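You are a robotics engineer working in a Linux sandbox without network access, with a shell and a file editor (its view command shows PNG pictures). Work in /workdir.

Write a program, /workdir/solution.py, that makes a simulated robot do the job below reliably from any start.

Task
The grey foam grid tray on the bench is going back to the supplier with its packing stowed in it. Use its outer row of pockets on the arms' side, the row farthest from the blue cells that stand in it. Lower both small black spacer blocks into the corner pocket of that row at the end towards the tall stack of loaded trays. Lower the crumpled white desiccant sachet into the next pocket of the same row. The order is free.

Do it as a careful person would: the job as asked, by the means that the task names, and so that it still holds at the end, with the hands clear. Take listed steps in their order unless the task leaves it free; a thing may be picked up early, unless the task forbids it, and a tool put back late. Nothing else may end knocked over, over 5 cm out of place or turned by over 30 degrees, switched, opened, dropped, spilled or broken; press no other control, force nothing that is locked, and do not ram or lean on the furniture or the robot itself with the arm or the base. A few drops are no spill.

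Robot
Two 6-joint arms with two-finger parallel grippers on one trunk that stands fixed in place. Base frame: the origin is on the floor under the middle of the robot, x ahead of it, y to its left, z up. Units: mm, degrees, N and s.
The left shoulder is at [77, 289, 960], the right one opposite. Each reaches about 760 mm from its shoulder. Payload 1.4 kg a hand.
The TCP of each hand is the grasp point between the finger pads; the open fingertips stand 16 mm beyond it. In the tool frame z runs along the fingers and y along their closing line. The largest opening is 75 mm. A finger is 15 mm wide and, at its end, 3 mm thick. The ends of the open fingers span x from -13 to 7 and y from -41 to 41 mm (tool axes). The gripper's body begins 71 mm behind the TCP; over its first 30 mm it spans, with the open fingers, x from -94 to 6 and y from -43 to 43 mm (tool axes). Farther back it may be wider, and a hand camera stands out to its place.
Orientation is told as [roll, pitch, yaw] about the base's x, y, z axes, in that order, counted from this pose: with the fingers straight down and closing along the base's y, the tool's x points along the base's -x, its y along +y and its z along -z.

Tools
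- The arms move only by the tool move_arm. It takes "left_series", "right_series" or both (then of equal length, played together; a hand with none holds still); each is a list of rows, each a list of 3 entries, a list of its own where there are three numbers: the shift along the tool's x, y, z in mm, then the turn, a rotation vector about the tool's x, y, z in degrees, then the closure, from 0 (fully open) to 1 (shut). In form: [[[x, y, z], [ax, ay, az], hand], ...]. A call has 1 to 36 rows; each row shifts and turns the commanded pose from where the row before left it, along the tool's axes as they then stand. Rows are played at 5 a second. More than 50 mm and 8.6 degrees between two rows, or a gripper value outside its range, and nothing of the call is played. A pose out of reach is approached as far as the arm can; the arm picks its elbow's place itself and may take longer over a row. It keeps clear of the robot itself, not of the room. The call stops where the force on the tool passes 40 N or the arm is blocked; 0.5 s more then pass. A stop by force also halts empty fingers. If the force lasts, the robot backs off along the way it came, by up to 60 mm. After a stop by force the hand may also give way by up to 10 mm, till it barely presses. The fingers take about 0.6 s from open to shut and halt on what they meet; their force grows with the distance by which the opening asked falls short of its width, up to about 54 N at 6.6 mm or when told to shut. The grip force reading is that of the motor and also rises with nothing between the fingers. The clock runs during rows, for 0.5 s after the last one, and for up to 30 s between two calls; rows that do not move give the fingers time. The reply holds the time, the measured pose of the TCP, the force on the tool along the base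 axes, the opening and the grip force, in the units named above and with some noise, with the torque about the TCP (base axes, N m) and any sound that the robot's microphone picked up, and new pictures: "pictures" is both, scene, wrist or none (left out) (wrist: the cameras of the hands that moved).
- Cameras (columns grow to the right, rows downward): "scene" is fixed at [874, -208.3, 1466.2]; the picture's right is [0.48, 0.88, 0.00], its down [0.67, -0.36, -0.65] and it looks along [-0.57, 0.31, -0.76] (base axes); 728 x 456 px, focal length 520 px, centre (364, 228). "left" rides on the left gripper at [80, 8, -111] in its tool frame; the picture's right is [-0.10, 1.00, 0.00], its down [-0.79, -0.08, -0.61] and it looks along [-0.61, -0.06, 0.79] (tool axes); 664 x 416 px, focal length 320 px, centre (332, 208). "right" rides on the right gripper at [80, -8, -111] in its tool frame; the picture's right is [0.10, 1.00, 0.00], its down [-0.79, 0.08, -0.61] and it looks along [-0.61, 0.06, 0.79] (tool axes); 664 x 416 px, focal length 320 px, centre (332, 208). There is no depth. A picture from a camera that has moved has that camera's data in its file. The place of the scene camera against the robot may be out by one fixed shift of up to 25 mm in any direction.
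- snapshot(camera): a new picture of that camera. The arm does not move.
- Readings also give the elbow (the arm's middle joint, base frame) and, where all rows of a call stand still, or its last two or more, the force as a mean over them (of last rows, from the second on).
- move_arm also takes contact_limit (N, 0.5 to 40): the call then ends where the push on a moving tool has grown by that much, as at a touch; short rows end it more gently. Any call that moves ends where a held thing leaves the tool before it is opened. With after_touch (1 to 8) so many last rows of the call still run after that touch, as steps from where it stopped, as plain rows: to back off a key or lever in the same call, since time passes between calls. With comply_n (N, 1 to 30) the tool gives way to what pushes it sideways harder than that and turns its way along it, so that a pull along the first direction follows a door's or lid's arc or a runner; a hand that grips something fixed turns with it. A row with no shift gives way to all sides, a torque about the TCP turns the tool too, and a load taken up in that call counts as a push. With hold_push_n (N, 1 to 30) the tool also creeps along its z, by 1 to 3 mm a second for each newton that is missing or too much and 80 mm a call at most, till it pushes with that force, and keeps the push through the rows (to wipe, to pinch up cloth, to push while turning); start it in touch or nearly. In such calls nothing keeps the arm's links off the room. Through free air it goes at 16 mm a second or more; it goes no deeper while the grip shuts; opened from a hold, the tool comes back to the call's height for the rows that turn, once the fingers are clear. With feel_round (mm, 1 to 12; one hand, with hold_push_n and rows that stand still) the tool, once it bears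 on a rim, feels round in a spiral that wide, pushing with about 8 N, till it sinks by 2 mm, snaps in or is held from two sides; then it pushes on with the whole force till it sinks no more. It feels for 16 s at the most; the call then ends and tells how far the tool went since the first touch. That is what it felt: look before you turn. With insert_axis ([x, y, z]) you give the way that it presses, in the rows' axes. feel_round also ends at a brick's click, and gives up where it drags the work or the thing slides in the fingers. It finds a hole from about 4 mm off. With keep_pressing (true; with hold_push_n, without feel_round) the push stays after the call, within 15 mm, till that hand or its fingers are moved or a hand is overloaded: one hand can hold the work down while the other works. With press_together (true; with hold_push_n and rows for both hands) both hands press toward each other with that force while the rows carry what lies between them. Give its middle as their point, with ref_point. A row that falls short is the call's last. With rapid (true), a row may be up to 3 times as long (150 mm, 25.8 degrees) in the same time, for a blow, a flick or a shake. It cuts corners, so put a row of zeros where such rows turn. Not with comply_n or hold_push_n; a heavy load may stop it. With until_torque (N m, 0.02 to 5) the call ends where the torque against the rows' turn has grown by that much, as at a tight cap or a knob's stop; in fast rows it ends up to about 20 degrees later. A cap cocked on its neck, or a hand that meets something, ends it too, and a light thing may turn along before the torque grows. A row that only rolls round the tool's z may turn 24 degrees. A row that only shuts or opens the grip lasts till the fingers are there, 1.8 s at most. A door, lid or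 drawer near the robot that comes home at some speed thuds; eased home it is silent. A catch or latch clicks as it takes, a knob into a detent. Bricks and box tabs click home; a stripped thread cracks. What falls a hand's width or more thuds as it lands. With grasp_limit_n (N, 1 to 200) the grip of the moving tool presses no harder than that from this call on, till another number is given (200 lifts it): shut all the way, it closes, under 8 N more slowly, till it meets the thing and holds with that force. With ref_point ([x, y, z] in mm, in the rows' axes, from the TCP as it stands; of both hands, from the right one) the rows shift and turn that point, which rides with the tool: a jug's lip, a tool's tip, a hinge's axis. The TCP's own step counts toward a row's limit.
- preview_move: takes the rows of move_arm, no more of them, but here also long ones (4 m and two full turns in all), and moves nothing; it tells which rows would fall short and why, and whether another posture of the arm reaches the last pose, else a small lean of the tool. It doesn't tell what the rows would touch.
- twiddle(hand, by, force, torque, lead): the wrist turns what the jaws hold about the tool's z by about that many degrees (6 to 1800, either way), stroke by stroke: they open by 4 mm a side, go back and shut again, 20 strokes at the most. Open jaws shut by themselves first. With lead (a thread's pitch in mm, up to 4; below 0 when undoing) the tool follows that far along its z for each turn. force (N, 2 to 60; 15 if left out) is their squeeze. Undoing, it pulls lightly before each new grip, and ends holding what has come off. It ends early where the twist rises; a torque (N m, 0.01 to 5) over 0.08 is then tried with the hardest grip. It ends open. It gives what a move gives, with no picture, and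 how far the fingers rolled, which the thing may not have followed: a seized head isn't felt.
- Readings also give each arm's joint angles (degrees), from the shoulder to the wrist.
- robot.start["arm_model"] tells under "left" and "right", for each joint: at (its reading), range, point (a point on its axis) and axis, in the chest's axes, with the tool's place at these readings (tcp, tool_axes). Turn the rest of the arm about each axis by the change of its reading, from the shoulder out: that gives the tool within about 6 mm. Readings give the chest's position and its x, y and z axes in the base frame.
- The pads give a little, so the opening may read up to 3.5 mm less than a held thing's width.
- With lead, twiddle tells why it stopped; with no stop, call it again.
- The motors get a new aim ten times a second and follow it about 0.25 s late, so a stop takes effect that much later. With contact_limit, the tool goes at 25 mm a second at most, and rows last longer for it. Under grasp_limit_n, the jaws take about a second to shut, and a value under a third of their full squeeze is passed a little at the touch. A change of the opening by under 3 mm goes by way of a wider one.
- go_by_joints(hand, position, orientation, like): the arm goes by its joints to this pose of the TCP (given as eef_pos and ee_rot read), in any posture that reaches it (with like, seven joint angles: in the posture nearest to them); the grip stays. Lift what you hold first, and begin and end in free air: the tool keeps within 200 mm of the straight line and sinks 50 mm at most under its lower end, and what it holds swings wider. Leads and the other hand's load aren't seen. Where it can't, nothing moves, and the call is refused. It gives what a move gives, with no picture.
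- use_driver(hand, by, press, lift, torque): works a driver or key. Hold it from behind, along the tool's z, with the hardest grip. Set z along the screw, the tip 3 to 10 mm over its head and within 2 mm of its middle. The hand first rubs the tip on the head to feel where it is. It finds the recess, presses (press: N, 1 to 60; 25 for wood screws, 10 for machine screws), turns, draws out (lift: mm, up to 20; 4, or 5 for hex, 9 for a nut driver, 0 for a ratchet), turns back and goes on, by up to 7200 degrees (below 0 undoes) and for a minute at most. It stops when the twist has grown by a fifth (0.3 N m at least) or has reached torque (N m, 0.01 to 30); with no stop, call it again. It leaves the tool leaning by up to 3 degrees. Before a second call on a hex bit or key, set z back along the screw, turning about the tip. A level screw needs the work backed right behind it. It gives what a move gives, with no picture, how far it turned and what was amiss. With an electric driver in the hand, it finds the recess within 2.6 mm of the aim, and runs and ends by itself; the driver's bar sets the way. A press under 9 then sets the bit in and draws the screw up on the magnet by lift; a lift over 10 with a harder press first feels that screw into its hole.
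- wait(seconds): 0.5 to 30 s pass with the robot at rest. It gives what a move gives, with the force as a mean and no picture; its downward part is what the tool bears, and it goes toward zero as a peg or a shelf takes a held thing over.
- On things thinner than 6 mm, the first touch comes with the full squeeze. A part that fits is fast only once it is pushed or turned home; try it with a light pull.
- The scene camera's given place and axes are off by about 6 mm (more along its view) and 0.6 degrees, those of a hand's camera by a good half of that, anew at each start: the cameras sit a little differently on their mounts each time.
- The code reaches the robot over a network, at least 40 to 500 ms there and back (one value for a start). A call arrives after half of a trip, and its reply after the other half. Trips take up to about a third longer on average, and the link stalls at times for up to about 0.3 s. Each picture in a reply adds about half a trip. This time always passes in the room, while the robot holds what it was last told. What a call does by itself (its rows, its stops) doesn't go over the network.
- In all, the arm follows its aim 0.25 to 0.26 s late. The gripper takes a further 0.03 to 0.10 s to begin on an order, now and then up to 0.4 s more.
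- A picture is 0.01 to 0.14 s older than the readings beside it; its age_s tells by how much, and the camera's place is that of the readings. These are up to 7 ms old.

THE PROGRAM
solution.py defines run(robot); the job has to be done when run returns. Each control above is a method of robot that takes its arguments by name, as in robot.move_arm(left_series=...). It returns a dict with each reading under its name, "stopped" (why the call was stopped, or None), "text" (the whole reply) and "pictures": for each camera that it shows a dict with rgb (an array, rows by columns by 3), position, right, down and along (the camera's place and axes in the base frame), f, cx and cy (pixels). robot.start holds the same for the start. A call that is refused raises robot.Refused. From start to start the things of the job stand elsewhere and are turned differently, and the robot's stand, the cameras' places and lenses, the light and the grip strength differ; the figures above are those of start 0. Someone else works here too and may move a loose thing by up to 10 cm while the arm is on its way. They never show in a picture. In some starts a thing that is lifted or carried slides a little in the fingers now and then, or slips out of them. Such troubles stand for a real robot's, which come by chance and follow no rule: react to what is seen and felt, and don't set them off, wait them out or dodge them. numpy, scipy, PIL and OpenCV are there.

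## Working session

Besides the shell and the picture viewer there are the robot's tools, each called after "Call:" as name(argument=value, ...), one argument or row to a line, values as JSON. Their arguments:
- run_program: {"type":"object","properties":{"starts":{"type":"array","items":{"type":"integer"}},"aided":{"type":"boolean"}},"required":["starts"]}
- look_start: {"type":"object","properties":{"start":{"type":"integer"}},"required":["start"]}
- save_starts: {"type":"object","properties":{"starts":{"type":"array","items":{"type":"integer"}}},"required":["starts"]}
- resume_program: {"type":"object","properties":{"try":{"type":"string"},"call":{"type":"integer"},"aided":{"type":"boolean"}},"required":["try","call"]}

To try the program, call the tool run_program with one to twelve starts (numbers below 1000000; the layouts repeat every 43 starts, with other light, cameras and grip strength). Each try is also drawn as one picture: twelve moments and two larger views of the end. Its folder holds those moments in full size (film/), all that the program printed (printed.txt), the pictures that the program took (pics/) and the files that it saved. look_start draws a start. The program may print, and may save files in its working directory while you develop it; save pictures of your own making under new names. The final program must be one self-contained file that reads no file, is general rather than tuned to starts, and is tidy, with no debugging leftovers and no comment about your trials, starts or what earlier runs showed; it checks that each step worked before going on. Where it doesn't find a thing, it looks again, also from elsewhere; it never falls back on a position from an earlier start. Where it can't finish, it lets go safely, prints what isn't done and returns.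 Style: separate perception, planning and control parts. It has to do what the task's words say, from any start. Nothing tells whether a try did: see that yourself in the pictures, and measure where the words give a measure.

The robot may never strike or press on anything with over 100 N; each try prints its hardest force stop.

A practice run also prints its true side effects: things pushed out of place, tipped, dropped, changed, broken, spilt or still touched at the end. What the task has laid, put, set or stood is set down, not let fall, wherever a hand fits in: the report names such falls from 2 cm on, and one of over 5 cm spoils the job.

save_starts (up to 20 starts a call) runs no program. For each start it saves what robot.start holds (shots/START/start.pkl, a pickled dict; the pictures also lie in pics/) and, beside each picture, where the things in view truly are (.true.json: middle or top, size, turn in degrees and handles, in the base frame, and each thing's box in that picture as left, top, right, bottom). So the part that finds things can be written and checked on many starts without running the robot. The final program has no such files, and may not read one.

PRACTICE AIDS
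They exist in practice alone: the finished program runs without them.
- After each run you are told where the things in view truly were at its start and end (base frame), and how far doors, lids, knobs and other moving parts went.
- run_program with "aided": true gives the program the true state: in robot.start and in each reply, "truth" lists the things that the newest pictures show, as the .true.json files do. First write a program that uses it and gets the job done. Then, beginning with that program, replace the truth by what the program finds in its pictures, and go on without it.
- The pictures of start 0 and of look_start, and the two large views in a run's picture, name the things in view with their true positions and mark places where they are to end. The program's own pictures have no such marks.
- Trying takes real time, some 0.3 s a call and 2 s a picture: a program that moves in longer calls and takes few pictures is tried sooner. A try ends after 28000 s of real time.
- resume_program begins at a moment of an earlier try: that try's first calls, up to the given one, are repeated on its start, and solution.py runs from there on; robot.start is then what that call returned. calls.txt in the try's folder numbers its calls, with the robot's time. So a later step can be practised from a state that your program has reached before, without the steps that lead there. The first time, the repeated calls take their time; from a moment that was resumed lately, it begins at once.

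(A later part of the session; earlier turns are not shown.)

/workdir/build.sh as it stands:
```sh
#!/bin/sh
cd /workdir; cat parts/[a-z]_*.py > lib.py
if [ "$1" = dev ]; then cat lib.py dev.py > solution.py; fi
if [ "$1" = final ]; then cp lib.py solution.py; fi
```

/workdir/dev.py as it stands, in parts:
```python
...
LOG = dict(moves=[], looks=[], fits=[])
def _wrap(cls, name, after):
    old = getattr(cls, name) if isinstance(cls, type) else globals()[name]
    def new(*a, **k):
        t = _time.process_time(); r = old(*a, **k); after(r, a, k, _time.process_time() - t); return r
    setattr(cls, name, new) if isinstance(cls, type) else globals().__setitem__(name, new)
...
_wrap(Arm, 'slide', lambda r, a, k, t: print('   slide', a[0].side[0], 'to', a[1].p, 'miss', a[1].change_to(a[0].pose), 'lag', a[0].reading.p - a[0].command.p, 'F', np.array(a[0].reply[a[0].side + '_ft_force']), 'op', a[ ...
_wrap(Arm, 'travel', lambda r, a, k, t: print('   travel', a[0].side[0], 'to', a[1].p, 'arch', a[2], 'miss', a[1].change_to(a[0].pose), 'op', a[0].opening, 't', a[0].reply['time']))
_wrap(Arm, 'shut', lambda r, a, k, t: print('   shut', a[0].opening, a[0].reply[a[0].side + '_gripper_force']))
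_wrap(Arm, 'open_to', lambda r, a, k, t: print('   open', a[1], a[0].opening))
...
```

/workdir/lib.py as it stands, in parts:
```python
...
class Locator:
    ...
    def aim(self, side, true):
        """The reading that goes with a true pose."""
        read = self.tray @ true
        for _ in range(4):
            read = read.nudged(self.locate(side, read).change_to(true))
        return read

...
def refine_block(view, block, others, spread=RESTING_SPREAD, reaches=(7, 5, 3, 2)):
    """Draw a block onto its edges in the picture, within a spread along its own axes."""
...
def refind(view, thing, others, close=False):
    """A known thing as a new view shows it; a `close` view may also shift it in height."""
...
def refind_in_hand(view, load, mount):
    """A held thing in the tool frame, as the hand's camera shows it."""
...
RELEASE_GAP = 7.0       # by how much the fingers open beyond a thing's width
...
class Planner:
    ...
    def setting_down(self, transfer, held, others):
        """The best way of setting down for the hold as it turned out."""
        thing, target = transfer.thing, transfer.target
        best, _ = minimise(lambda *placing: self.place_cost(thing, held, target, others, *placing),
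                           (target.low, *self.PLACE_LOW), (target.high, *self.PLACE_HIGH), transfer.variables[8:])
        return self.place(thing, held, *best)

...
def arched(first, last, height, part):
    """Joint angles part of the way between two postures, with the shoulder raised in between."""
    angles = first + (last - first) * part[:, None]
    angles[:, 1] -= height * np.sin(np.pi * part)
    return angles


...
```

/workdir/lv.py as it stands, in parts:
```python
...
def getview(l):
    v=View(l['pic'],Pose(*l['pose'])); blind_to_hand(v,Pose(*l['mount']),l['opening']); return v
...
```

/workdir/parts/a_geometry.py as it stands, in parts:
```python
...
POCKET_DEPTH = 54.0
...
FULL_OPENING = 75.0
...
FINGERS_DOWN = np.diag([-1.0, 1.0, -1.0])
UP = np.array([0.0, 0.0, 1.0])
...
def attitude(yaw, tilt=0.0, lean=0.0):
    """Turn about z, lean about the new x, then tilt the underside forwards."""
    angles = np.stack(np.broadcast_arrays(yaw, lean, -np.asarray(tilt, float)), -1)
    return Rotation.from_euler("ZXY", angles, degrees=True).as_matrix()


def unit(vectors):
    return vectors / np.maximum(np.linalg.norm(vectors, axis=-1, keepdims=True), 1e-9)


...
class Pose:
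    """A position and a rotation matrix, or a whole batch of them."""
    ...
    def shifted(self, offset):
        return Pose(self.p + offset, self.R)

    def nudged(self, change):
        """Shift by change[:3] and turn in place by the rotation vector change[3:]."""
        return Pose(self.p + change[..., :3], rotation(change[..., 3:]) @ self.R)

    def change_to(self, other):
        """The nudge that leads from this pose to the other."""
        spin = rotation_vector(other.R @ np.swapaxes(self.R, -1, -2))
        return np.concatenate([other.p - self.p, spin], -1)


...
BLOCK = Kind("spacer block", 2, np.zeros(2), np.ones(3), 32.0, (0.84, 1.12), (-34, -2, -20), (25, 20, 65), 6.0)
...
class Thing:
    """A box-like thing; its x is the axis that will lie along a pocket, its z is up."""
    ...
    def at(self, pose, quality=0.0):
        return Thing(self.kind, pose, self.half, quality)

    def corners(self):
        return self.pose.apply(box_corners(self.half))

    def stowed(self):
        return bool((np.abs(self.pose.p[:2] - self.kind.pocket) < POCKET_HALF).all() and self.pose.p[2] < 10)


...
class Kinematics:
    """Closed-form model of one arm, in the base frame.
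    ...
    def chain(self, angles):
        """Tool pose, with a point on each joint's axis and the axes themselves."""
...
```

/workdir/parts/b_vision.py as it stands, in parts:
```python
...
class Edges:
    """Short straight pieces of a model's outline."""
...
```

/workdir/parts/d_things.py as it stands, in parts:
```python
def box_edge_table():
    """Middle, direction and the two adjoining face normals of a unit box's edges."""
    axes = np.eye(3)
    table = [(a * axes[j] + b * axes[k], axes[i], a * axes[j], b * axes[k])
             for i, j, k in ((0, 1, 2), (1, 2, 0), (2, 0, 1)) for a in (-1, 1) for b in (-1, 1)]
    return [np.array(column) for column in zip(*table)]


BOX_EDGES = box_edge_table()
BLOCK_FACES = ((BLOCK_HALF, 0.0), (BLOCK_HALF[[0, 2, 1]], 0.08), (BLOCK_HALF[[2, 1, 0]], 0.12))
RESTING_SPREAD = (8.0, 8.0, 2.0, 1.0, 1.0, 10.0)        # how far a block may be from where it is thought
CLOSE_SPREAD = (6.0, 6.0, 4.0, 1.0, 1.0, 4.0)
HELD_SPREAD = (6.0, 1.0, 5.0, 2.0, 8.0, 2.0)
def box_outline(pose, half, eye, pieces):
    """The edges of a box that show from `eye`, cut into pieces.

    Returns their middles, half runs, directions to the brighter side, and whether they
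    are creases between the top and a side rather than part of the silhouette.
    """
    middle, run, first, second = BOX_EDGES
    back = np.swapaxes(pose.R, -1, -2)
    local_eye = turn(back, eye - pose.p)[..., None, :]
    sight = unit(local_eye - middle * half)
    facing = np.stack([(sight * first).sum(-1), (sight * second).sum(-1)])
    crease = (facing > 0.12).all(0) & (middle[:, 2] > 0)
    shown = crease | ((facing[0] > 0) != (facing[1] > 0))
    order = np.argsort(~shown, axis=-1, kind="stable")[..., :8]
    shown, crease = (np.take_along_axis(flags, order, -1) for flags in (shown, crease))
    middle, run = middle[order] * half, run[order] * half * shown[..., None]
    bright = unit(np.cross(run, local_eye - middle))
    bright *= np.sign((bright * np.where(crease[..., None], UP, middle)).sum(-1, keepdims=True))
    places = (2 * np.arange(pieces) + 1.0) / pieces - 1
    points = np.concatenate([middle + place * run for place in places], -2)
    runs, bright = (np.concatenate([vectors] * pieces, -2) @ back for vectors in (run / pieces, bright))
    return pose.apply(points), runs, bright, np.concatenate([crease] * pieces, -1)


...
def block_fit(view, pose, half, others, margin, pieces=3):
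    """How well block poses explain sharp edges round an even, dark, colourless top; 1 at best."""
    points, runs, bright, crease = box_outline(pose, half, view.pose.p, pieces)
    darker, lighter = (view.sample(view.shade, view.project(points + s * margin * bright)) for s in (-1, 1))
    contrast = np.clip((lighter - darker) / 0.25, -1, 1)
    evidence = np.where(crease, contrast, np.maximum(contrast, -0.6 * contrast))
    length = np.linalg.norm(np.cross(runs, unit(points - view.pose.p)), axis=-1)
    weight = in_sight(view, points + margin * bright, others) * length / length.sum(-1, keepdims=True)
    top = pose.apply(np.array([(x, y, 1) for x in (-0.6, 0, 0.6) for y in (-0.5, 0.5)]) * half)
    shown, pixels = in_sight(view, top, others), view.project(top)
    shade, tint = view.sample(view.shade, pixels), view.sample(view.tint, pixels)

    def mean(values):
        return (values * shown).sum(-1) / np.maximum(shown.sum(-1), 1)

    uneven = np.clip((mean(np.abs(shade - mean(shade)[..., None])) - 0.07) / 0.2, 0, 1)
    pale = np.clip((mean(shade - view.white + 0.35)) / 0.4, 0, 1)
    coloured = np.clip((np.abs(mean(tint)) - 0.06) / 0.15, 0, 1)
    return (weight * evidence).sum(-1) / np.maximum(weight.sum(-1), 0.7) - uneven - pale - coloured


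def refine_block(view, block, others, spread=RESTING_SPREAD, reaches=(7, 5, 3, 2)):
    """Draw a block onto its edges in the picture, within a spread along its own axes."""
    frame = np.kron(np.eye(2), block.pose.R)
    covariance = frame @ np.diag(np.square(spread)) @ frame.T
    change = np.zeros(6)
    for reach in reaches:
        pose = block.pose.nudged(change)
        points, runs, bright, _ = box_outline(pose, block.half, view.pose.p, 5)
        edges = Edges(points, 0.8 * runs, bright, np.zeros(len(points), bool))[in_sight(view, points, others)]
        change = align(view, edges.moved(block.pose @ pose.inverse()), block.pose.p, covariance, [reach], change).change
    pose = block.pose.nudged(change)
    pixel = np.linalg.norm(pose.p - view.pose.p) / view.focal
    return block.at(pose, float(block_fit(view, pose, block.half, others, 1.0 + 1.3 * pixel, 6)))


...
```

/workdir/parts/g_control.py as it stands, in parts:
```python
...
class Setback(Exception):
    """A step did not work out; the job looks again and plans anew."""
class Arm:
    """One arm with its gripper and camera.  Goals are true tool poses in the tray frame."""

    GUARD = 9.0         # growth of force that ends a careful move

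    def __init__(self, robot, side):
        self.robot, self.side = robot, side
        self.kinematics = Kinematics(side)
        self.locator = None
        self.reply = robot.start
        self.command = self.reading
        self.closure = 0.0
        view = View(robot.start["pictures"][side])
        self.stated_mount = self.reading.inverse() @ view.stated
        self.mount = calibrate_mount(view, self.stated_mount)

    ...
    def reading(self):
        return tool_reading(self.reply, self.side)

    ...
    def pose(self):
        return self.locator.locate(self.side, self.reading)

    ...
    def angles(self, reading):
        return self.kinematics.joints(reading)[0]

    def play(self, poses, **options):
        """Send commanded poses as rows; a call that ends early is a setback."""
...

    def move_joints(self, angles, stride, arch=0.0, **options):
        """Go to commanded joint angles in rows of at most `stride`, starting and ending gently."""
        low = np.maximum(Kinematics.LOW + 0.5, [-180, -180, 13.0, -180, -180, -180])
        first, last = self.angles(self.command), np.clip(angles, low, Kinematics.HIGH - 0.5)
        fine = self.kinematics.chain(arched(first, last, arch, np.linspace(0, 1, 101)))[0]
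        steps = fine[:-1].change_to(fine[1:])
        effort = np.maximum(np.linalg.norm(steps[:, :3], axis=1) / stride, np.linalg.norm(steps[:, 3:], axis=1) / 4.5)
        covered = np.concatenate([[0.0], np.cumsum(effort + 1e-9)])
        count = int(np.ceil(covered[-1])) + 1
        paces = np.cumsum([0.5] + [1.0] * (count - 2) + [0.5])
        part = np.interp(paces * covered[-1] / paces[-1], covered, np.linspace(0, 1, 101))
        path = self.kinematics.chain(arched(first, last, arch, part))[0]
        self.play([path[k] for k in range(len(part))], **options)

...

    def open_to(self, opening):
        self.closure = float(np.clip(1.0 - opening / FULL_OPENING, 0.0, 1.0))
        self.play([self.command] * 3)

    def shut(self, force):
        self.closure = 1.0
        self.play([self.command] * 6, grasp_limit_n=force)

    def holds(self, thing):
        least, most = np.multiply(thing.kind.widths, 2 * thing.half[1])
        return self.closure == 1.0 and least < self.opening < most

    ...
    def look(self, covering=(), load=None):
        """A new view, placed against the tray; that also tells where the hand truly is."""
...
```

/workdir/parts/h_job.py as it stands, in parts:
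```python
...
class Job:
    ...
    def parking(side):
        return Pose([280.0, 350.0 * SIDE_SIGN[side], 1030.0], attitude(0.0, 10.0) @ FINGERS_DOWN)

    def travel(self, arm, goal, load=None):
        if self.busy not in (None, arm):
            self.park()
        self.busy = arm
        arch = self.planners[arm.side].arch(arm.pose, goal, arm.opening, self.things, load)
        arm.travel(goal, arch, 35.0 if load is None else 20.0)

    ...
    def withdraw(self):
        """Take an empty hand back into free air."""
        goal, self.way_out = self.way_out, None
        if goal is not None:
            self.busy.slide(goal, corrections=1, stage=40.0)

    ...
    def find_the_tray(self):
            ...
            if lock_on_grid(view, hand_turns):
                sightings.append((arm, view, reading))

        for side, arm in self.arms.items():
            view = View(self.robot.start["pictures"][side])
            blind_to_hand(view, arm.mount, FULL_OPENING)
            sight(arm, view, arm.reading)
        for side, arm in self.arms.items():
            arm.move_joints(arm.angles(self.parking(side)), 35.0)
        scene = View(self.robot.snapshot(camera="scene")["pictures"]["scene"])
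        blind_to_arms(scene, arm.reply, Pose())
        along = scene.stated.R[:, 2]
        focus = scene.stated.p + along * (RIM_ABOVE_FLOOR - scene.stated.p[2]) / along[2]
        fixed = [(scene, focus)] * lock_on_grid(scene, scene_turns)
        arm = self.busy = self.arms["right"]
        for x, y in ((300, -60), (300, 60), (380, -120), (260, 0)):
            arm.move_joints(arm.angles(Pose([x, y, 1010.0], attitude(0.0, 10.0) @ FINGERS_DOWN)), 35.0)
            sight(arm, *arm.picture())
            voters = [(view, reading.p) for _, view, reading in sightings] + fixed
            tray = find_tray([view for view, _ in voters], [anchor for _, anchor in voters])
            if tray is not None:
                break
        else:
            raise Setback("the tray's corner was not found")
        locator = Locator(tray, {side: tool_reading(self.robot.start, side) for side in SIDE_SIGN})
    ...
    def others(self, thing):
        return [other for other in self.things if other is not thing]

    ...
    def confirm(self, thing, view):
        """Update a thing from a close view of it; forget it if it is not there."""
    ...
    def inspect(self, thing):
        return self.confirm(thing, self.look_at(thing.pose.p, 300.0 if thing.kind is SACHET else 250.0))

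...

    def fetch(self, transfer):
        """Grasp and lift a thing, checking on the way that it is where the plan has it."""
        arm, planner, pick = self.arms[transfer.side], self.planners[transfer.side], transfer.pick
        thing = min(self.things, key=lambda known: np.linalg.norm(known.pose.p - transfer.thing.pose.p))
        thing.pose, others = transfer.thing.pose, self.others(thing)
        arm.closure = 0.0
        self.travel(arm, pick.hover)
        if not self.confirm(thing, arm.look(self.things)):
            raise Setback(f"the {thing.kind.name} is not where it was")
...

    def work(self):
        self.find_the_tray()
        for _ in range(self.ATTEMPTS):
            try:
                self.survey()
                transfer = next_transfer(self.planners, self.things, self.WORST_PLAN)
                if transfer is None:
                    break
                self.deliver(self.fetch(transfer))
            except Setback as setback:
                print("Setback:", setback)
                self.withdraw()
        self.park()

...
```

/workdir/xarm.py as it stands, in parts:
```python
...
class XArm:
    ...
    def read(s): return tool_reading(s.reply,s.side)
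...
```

View /workdir/v/a.png

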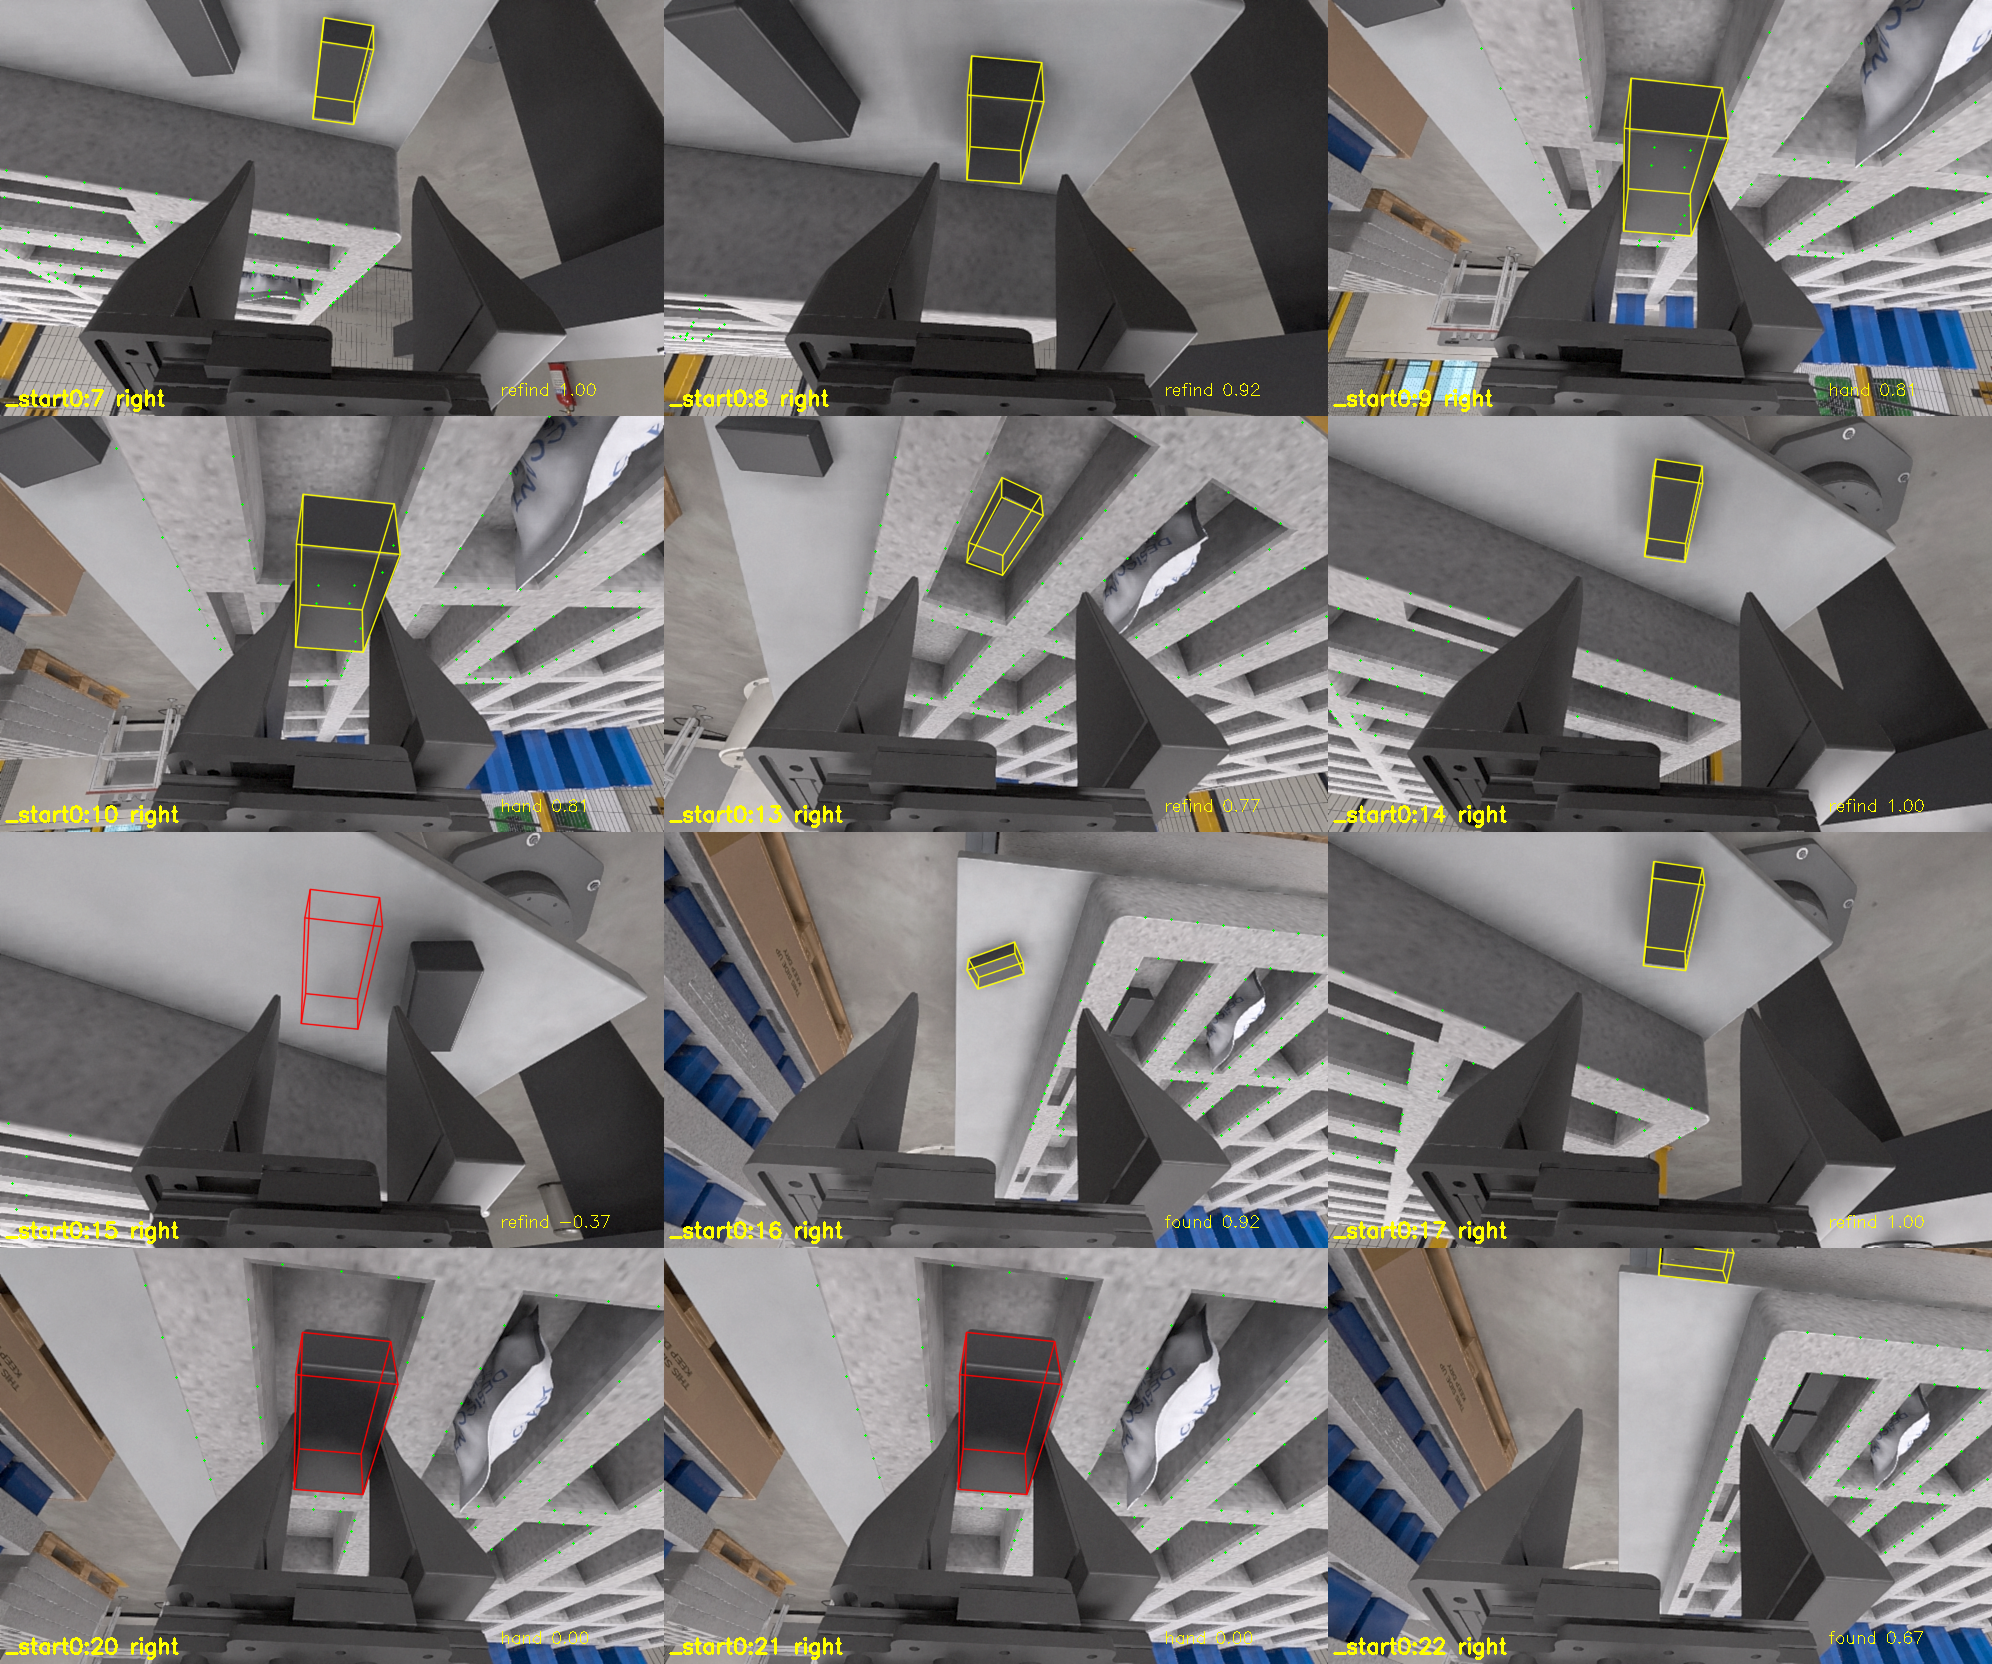

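```bash
cd /workdir; python - <<'E'
s=open('parts/g_control.py').read()
a=s.index('    def move_joints'); b=s.index('    def open_to')
s=s[:a]+'''    def move_joints(self, first, last, stride, arch=0.0):
        """Command a way between joint angles in rows of at most `stride`, gently at both ends."""
        first, last = (np.clip(angles, self.LOWEST, Kinematics.HIGH - 0.5) for angles in (first, last))
        fine = self.kinematics.chain(arched(first, last, arch, np.linspace(0, 1, 101)))[0]
        steps = fine[:-1].change_to(fine[1:])
        effort = np.maximum(np.linalg.norm(steps[:, :3], axis=1) / stride, np.linalg.norm(steps[:, 3:], axis=1) / 4.5)
        covered = np.concatenate([[0.0], np.cumsum(effort + 1e-9)])
        paces = np.cumsum([0.0, 0.5] + [1.0] * int(covered[-1]) + [0.5])
        part = np.interp(paces * covered[-1] / paces[-1], covered, np.linspace(0, 1, 101))
        path = self.kinematics.chain(arched(first, last, arch, part))[0]
        self.play([path[k] for k in range(len(part))])

    def travel(self, reading, arch=0.0, stride=35.0):
        """A long move through free air, to a pose as it will be read."""
        first, last = self.angles(self.command), self.angles(reading)
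        self.heading = np.sign(last - arched(first, last, arch, np.array([0.9]))[0])
        self.move_joints(first, last + self.FRICTION * self.heading, stride, arch)

    def step(self, goal, stride):
        """A short move that allows for the joints' lag, which flips where a joint reverses."""
        if np.linalg.norm(self.command.p - self.reading.p) > self.MOST_LAG:
            self.play([self.command.nudged(self.command.change_to(self.reading) * k / 4) for k in (1, 2, 3)])
            raise Setback("the hand is held up")
        wanted = self.angles(self.locator.aim(self.side, goal)) - self.angles(self.reading)
        heading = np.where(np.abs(wanted) > self.FRICTION, np.sign(wanted), self.heading)
        first = self.angles(self.command) + self.FRICTION * (heading - self.heading)
        self.heading = heading
        self.move_joints(first, first + wanted, stride)

    def slide(self, goal, corrections=1, careful=False):
        """Go straight to a pose in stages, then correct what is left.

        The joints are soft, so a `careful` slide feels an obstacle as a stage that falls
        short, while the force is still small.
        """
        stage, stride = (19.0, 6.0) if careful else (35.0, 12.0)
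        start = self.pose
        change = start.change_to(goal)
        stages = int(np.ceil(np.linalg.norm(change[:3]) / stage))
        for k in range(stages):
            waypoint = start.nudged(change * (k + 1) / stages)
            self.step(waypoint, stride)
            if careful and (waypoint.p - self.pose.p) @ unit(change[:3]) > (11.0 if k else 16.0):
                raise Setback("the hand has met something")
        for _ in range(corrections):
            if np.abs(self.pose.change_to(goal)).max() > 1.2:
                self.step(goal, stride)

'''+s[b:]
s=s.replace('''    GUARD = 9.0         # growth of force that ends a careful move
''','''    FRICTION = np.array([0.15, 0.7, 0.3, 0.25, 0.25, 0.2])      # the least by which a joint trails
    LOWEST = np.maximum(Kinematics.LOW + 0.5, [-180, -180, 13, -180, -180, -180])
    MOST_LAG = 36.0
''')
s=s.replace('''        self.closure = 0.0
        view = View''','''        self.heading = np.zeros(6)          # the way each joint last moved
        self.closure = 0.0
        view = View''')
open('parts/g_control.py','w').write(s)

s=open('parts/h_job.py').read()
s=s.replace("arm.travel(goal, arch, 35.0 if load is None else 20.0)","arm.travel(arm.locator.aim(arm.side, goal), arch, 35.0 if load is None else 20.0)")
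s=s.replace("self.busy.slide(goal, corrections=1, stage=40.0)","self.busy.slide(goal)")
s=s.replace("arm.move_joints(arm.angles(self.parking(side)), 35.0)","arm.travel(self.parking(side))")
s=s.replace("arm.move_joints(arm.angles(Pose([x, y, 1010.0], attitude(0.0, 10.0) @ FINGERS_DOWN)), 35.0)","arm.travel(Pose([x, y, 1010.0], attitude(0.0, 10.0) @ FINGERS_DOWN))")
a=s.index('    def fetch'); b=s.index('    def work')
s=s[:a]+'''    def approach(self, transfer):
        """Bring the open fingers round a thing, checking on the way that it is where the plan has it."""
        arm, planner = self.arms[transfer.side], self.planners[transfer.side]
        thing = min(self.things, key=lambda known: np.linalg.norm(known.pose.p - transfer.thing.pose.p))
        thing.pose, others = transfer.thing.pose, self.others(thing)
        arm.closure = 0.0
        self.travel(arm, transfer.pick.hover)
        if not self.confirm(thing, arm.look(self.things)) or not thing.near(transfer.thing, 20.0):
            raise Setback(f"the {thing.kind.name} is not where it was")
        transfer = planner.transfer(thing, transfer.target, others, transfer.variables)
        pick = transfer.pick
        arm.closure = 1.0 - pick.opening / FULL_OPENING
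        arm.slide(pick.hover)
        self.way_out = pick.hover
        back = unit(pick.hover.p - pick.grasp.p)
        arm.slide(pick.grasp.shifted(45.0 * back), careful=True)
        seen = refind(arm.look(self.things), thing, others, close=True)
        if seen.quality < self.LIKELY - 0.1 or not seen.near(thing, 14.0):
            self.things.remove(thing)
            raise Setback(f"the {thing.kind.name} is not ahead of the fingers")
        shift = seen.pose.p - thing.pose.p
        pick.grasp, pick.lifted = pick.grasp.shifted(shift), pick.lifted.shifted(shift)
        arm.slide(pick.grasp.shifted(30.0 * back), careful=True)
        arm.slide(pick.grasp, corrections=2, careful=True)
        if np.linalg.norm(arm.pose.p - pick.grasp.p) > 6:
            raise Setback(f"the fingers did not get round the {thing.kind.name}")
        return transfer

    def grasp(self, transfer):
        arm, thing = self.arms[transfer.side], transfer.thing
        arm.shut(thing.kind.force)
        self.things.remove(thing)
        if not arm.holds(thing):
            arm.open_to(transfer.pick.opening)
            raise Setback(f"the grip on the {thing.kind.name} was not sound")
        self.way_out = transfer.pick.lifted

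    def deliver(self, transfer):
        """Lift the held thing, carry it over its pocket and lower it to the floor; returns its pose."""
        arm, planner, thing = self.arms[transfer.side], self.planners[transfer.side], transfer.thing
        load = thing.at(transfer.pick.held)
        self.withdraw()
        place = planner.setting_down(transfer, load.pose, self.things)
        self.travel(arm, place.above.shifted(6.0 * UP), load)
        for _ in range(3):
            if not arm.holds(thing):
                raise Setback(f"the {thing.kind.name} is no longer held")
            load = refind_in_hand(arm.look(self.things, load), load, arm.mount)
            place = planner.setting_down(transfer, load.pose, self.things)
            arm.slide(place.above, corrections=0)
            self.way_out = place.above
            try:
                arm.slide(place.release, careful=True)
            except Setback as setback:
                print("Setting down was interrupted:", setback)
            if arm.holds(thing) and arm.pose.p[2] - place.release.p[2] < 13:
                return arm.pose @ load.pose
            self.withdraw()
        raise Setback(f"the {thing.kind.name} does not go into its pocket")

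    def put_back(self, transfer):
        """Set a thing that could not be stowed down where it was taken from."""
        arm, pick = self.arms[transfer.side], transfer.pick
        self.withdraw()
        self.travel(arm, pick.lifted, transfer.thing.at(pick.held))
        try:
            arm.slide(pick.grasp, careful=True)
        finally:
            arm.open_to(pick.opening)
            self.way_out = pick.hover

    def stow(self, transfer):
        transfer = self.approach(transfer)
        arm, thing = self.arms[transfer.side], transfer.thing
        self.grasp(transfer)
        try:
            rest = self.deliver(transfer)
        except Setback:
            if arm.holds(thing):
                self.put_back(transfer)
            raise
        arm.open_to(2 * thing.half[1] + RELEASE_GAP)
        yaw = np.degrees(np.arctan2(rest.R[1, 0], rest.R[0, 0]))
        placed = thing.at(Pose([*rest.p[:2], thing.half[2] - POCKET_DEPTH], attitude(yaw)))
        self.things.append(placed)
        self.withdraw()
        self.inspect(placed)

'''+s[b:]
s=s.replace("self.deliver(self.fetch(transfer))","self.stow(transfer)")
s=s.replace('"""Take an empty hand back into free air."""','"""Take the hand back into free air."""')
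open('parts/h_job.py','w').write(s)

s=open('parts/a_geometry.py').read()
s=s.replace('''    def stowed(self):''','''    def near(self, other, distance):
        """Whether the two lie within about this distance of each other all over."""
        return np.linalg.norm(self.corners() - other.corners(), axis=1).max() < distance

    def stowed(self):''')
open('parts/a_geometry.py','w').write(s)
s=open('dev.py').read()
s=s.replace("""a[0].side[0], 'to', a[1].p, 'arch', a[2], 'miss', a[1].change_to(a[0].pose), 'op'""","""a[0].side[0], 'to', a[0].pose.p if a[0].locator else '', 'arch', a[2:3], 'miss', a[1].change_to(a[0].reading)[:3], 'op'""")
s=s.replace("_wrap(Arm, 'shut'","_wrap(Arm, 'step', lambda r, a, k, t: LOG['moves'][-1].update(miss=a[1].change_to(a[0].pose), goal=a[1].p))\n_wrap(Arm, 'shut'")
open('dev.py','w').write(s)
E
./build.sh dev; cat > t_shrink.py <<'E'
from lv import *
np.set_printoptions(suppress=True,linewidth=200,precision=1)
L=pickle.load(open('runs/009_start0/log.pkl','rb'))['looks']
for k in (0,7,8,13,14,16,17,18):
    v=getview(L[k]); f=[f for f in L[k]['fits'] if 'spacer' in f[1]][0]
    out=[]
    for sh in (0,.5,.8,1.1):
        b=refine_block(v,Thing(BLOCK,Pose(f[2],f[3]),f[4]-sh),(),(8,8,20,1,1,8),(5,3,2,2)); out.append(b.pose.p)
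    print(k,*out)
E
python t_shrink.py
```

```text
0 [ -46.9 -169.5  -87.7] [ -49.4 -170.   -82.6] [ -51.3 -170.3  -79.2] [ -53.4 -170.6  -75.8]
7 [ -47.5 -162.7  -94.7] [ -46.8 -166.5  -89.7] [ -46.3 -168.6  -86.9] [ -45.9 -170.6  -84.2]
8 [ -49.2 -163.2  -92.1] [ -48.6 -166.6  -88.9] [ -48.2 -168.6  -87. ] [ -47.9 -170.6  -85.1]
13 [ 25.8   4.5 -49.6] [ 22.5   2.8 -44.4] [ 20.7   1.9 -42. ] [ 18.9   0.9 -39.2]
14 [  56.5 -181.   -94.7] [  57.7 -183.6  -89.7] [  58.3 -185.   -86.9] [  59.  -186.5  -84.1]
16 [   2.4 -188.7  -95.9] [  -1.5 -189.   -90.3] [  -4.  -189.3  -86.6] [  -6.7 -189.5  -82.9]
17 [  -6.6 -185.3  -94.3] [  -5.2 -187.2  -89.8] [  -4.3 -188.3  -87.2] [  -3.4 -189.4  -84.5]
18 [  -8.3 -183.1  -93.3] [  -6.8 -185.1  -90. ] [  -6.  -186.3  -88. ] [  -5.2 -187.5  -86. ]
```

```bash
cd /workdir; python - <<'E'
s=open('parts/d_things.py').read()
s=s.replace('''    middle, run, first, second = BOX_EDGES
''','''    middle, run, first, second = BOX_EDGES
    half = half - EDGE_ROUNDING
''')
s=s.replace('''BOX_EDGES = box_edge_table()
''','''BOX_EDGES = box_edge_table()
EDGE_ROUNDING = 1.0         # by how much a block's rounded edges draw its outline in
''')
s=s.replace("evidence = np.where(crease, contrast, np.maximum(contrast, -0.6 * contrast))","evidence = np.maximum(contrast, -0.6 * contrast)")
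s=s.replace("points, runs, bright, crease = box_outline(pose, half, view.pose.p, pieces)","points, runs, bright, _ = box_outline(pose, half, view.pose.p, pieces)")
s=s.replace("""points, runs, bright, _ = box_outline(pose, block.half, view.pose.p, 5)
        edges = Edges(points, 0.8 * runs, bright, np.zeros(len(points), bool))""","""points, runs, bright, crease = box_outline(pose, block.half, view.pose.p, 5)
        edges = Edges(points, 0.8 * runs, bright, crease)""")
s=s.replace("CLOSE_SPREAD = (6.0, 6.0, 4.0,","CLOSE_SPREAD = (6.0, 6.0, 2.5,")
open('parts/d_things.py','w').write(s)
E
./build.sh dev; cat t_blk.py
```

```text
exec(open('lib.py').read()); exec(open('xarm.py').read())
from common import load
import os,time
if not os.path.exists('views.pkl'):
    D=[]
    for i in range(46):
        s=load(i); V=[];A=[];N=[]
        for cn in ('scene','left','right'):
            v=View(s['pictures'][cn])
            if cn=='scene':
                turns=[[0,0,z] for z in (-4,-2,0,2,4)]; blind_to_arms(v,s,Pose()); a=v.stated.p+v.stated.R[:,2]*(798-v.stated.p[2])/v.stated.R[2,2]
            else:
                t=tool_reading(s,cn); M,_=calibrate_mount(v,t.inverse()@v.stated); blind_to_hand(v,M,75); a=t.p
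                turns=[[a,b,c] for a in (-4.5,-1.5,1.5,4.5) for b in (-3,0,3) for c in (-4.5,-1.5,1.5,4.5)]
            if lock_on_grid(v,turns): V.append(v);A.append(a);N.append(cn)
        find_tray(V,A)
        for v,n in zip(V,N):
            if n!='left': D.append((i,n,s['pictures'][n],v.pose.p,v.pose.R,v.blind>0))
    O=pickle.load(open('err.pkl','rb'))
    for st in (0,2,20):
        L=[r for r in pickle.load(open(f'runs/006_start{st}/log.pkl','rb')) if 'right' in r['pictures']]
        s=load(st); tray=Pose(np.r_[s['pocket'][:2],798])
        v=View(L[0]['pictures']['right']); mount,sup=calibrate_mount(v,tool_reading(L[0],'right').inverse()@v.stated)
        for k,(p,R,e,C,sup) in enumerate(O[st]):
            v=View(L[k]['pictures']['right']); blind_to_hand(v,mount,75); P=tray.inverse()@Pose(p,R).nudged(e)@mount
            D.append((st,'w%d'%k,L[k]['pictures']['right'],P.p,P.R,v.blind>0))
    pickle.dump(D,open('views.pkl','wb'))
T=time.time();D=pickle.load(open('views.pkl','rb'));good={};bad=[];miss=[]
for i,n,pic,p,R,bl in D:
    s=load(i); v=View(pic,Pose(p,R)); v.blind=bl.astype(np.float32)
    tr=[(np.array(b['centre'])-np.r_[s['pocket'][:2],798],b['yaw']+90) for b in s['blocks']]
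    F=find_blocks(v,(-260,-400),(320,200),[Thing(Pose([159,-66,29]),SACHET_HALF)],3)
    hit=set()
    for f in F:
        k=np.argmin([np.linalg.norm(f.pose.p-c) for c,_ in tr]); e=f.pose.p-tr[k][0]; dy=(np.degrees(np.arctan2(f.pose.R[1,0],f.pose.R[0,0]))-tr[k][1]+90)%180-90
        if np.linalg.norm(e)<22 and abs(dy)<12 and f.half[2]==13.5: good.setdefault(n[0],[]).append([*e,dy,f.quality]); hit.add(k)
        else:
            bad.append(f.quality)
            if f.quality>.66: print(i,n,'FALSE',f.pose.p,f.half[2],round(f.quality,2),e,round(dy))
    for k,(c,y) in enumerate(tr):
        pts=Pose(c,attitude(y)).apply(box_corners(BLOCK_HALF)); vis=(v.sees(v.project(pts))&~hidden_by_tray(pts,p)).sum()
        if k not in hit and vis>=7: miss.append(f'{i}{n[:3]}')
np.set_printoptions(precision=2)
for n,g in good.items():
    g=np.array(g); print(n,len(g),g.mean(0),g.std(0),np.percentile(g[:,4],[0,5,10,25,50]))
print((time.time()-T)/len(D))
print(miss); print(np.percentile(bad,[50,75,90,95,100]))
```

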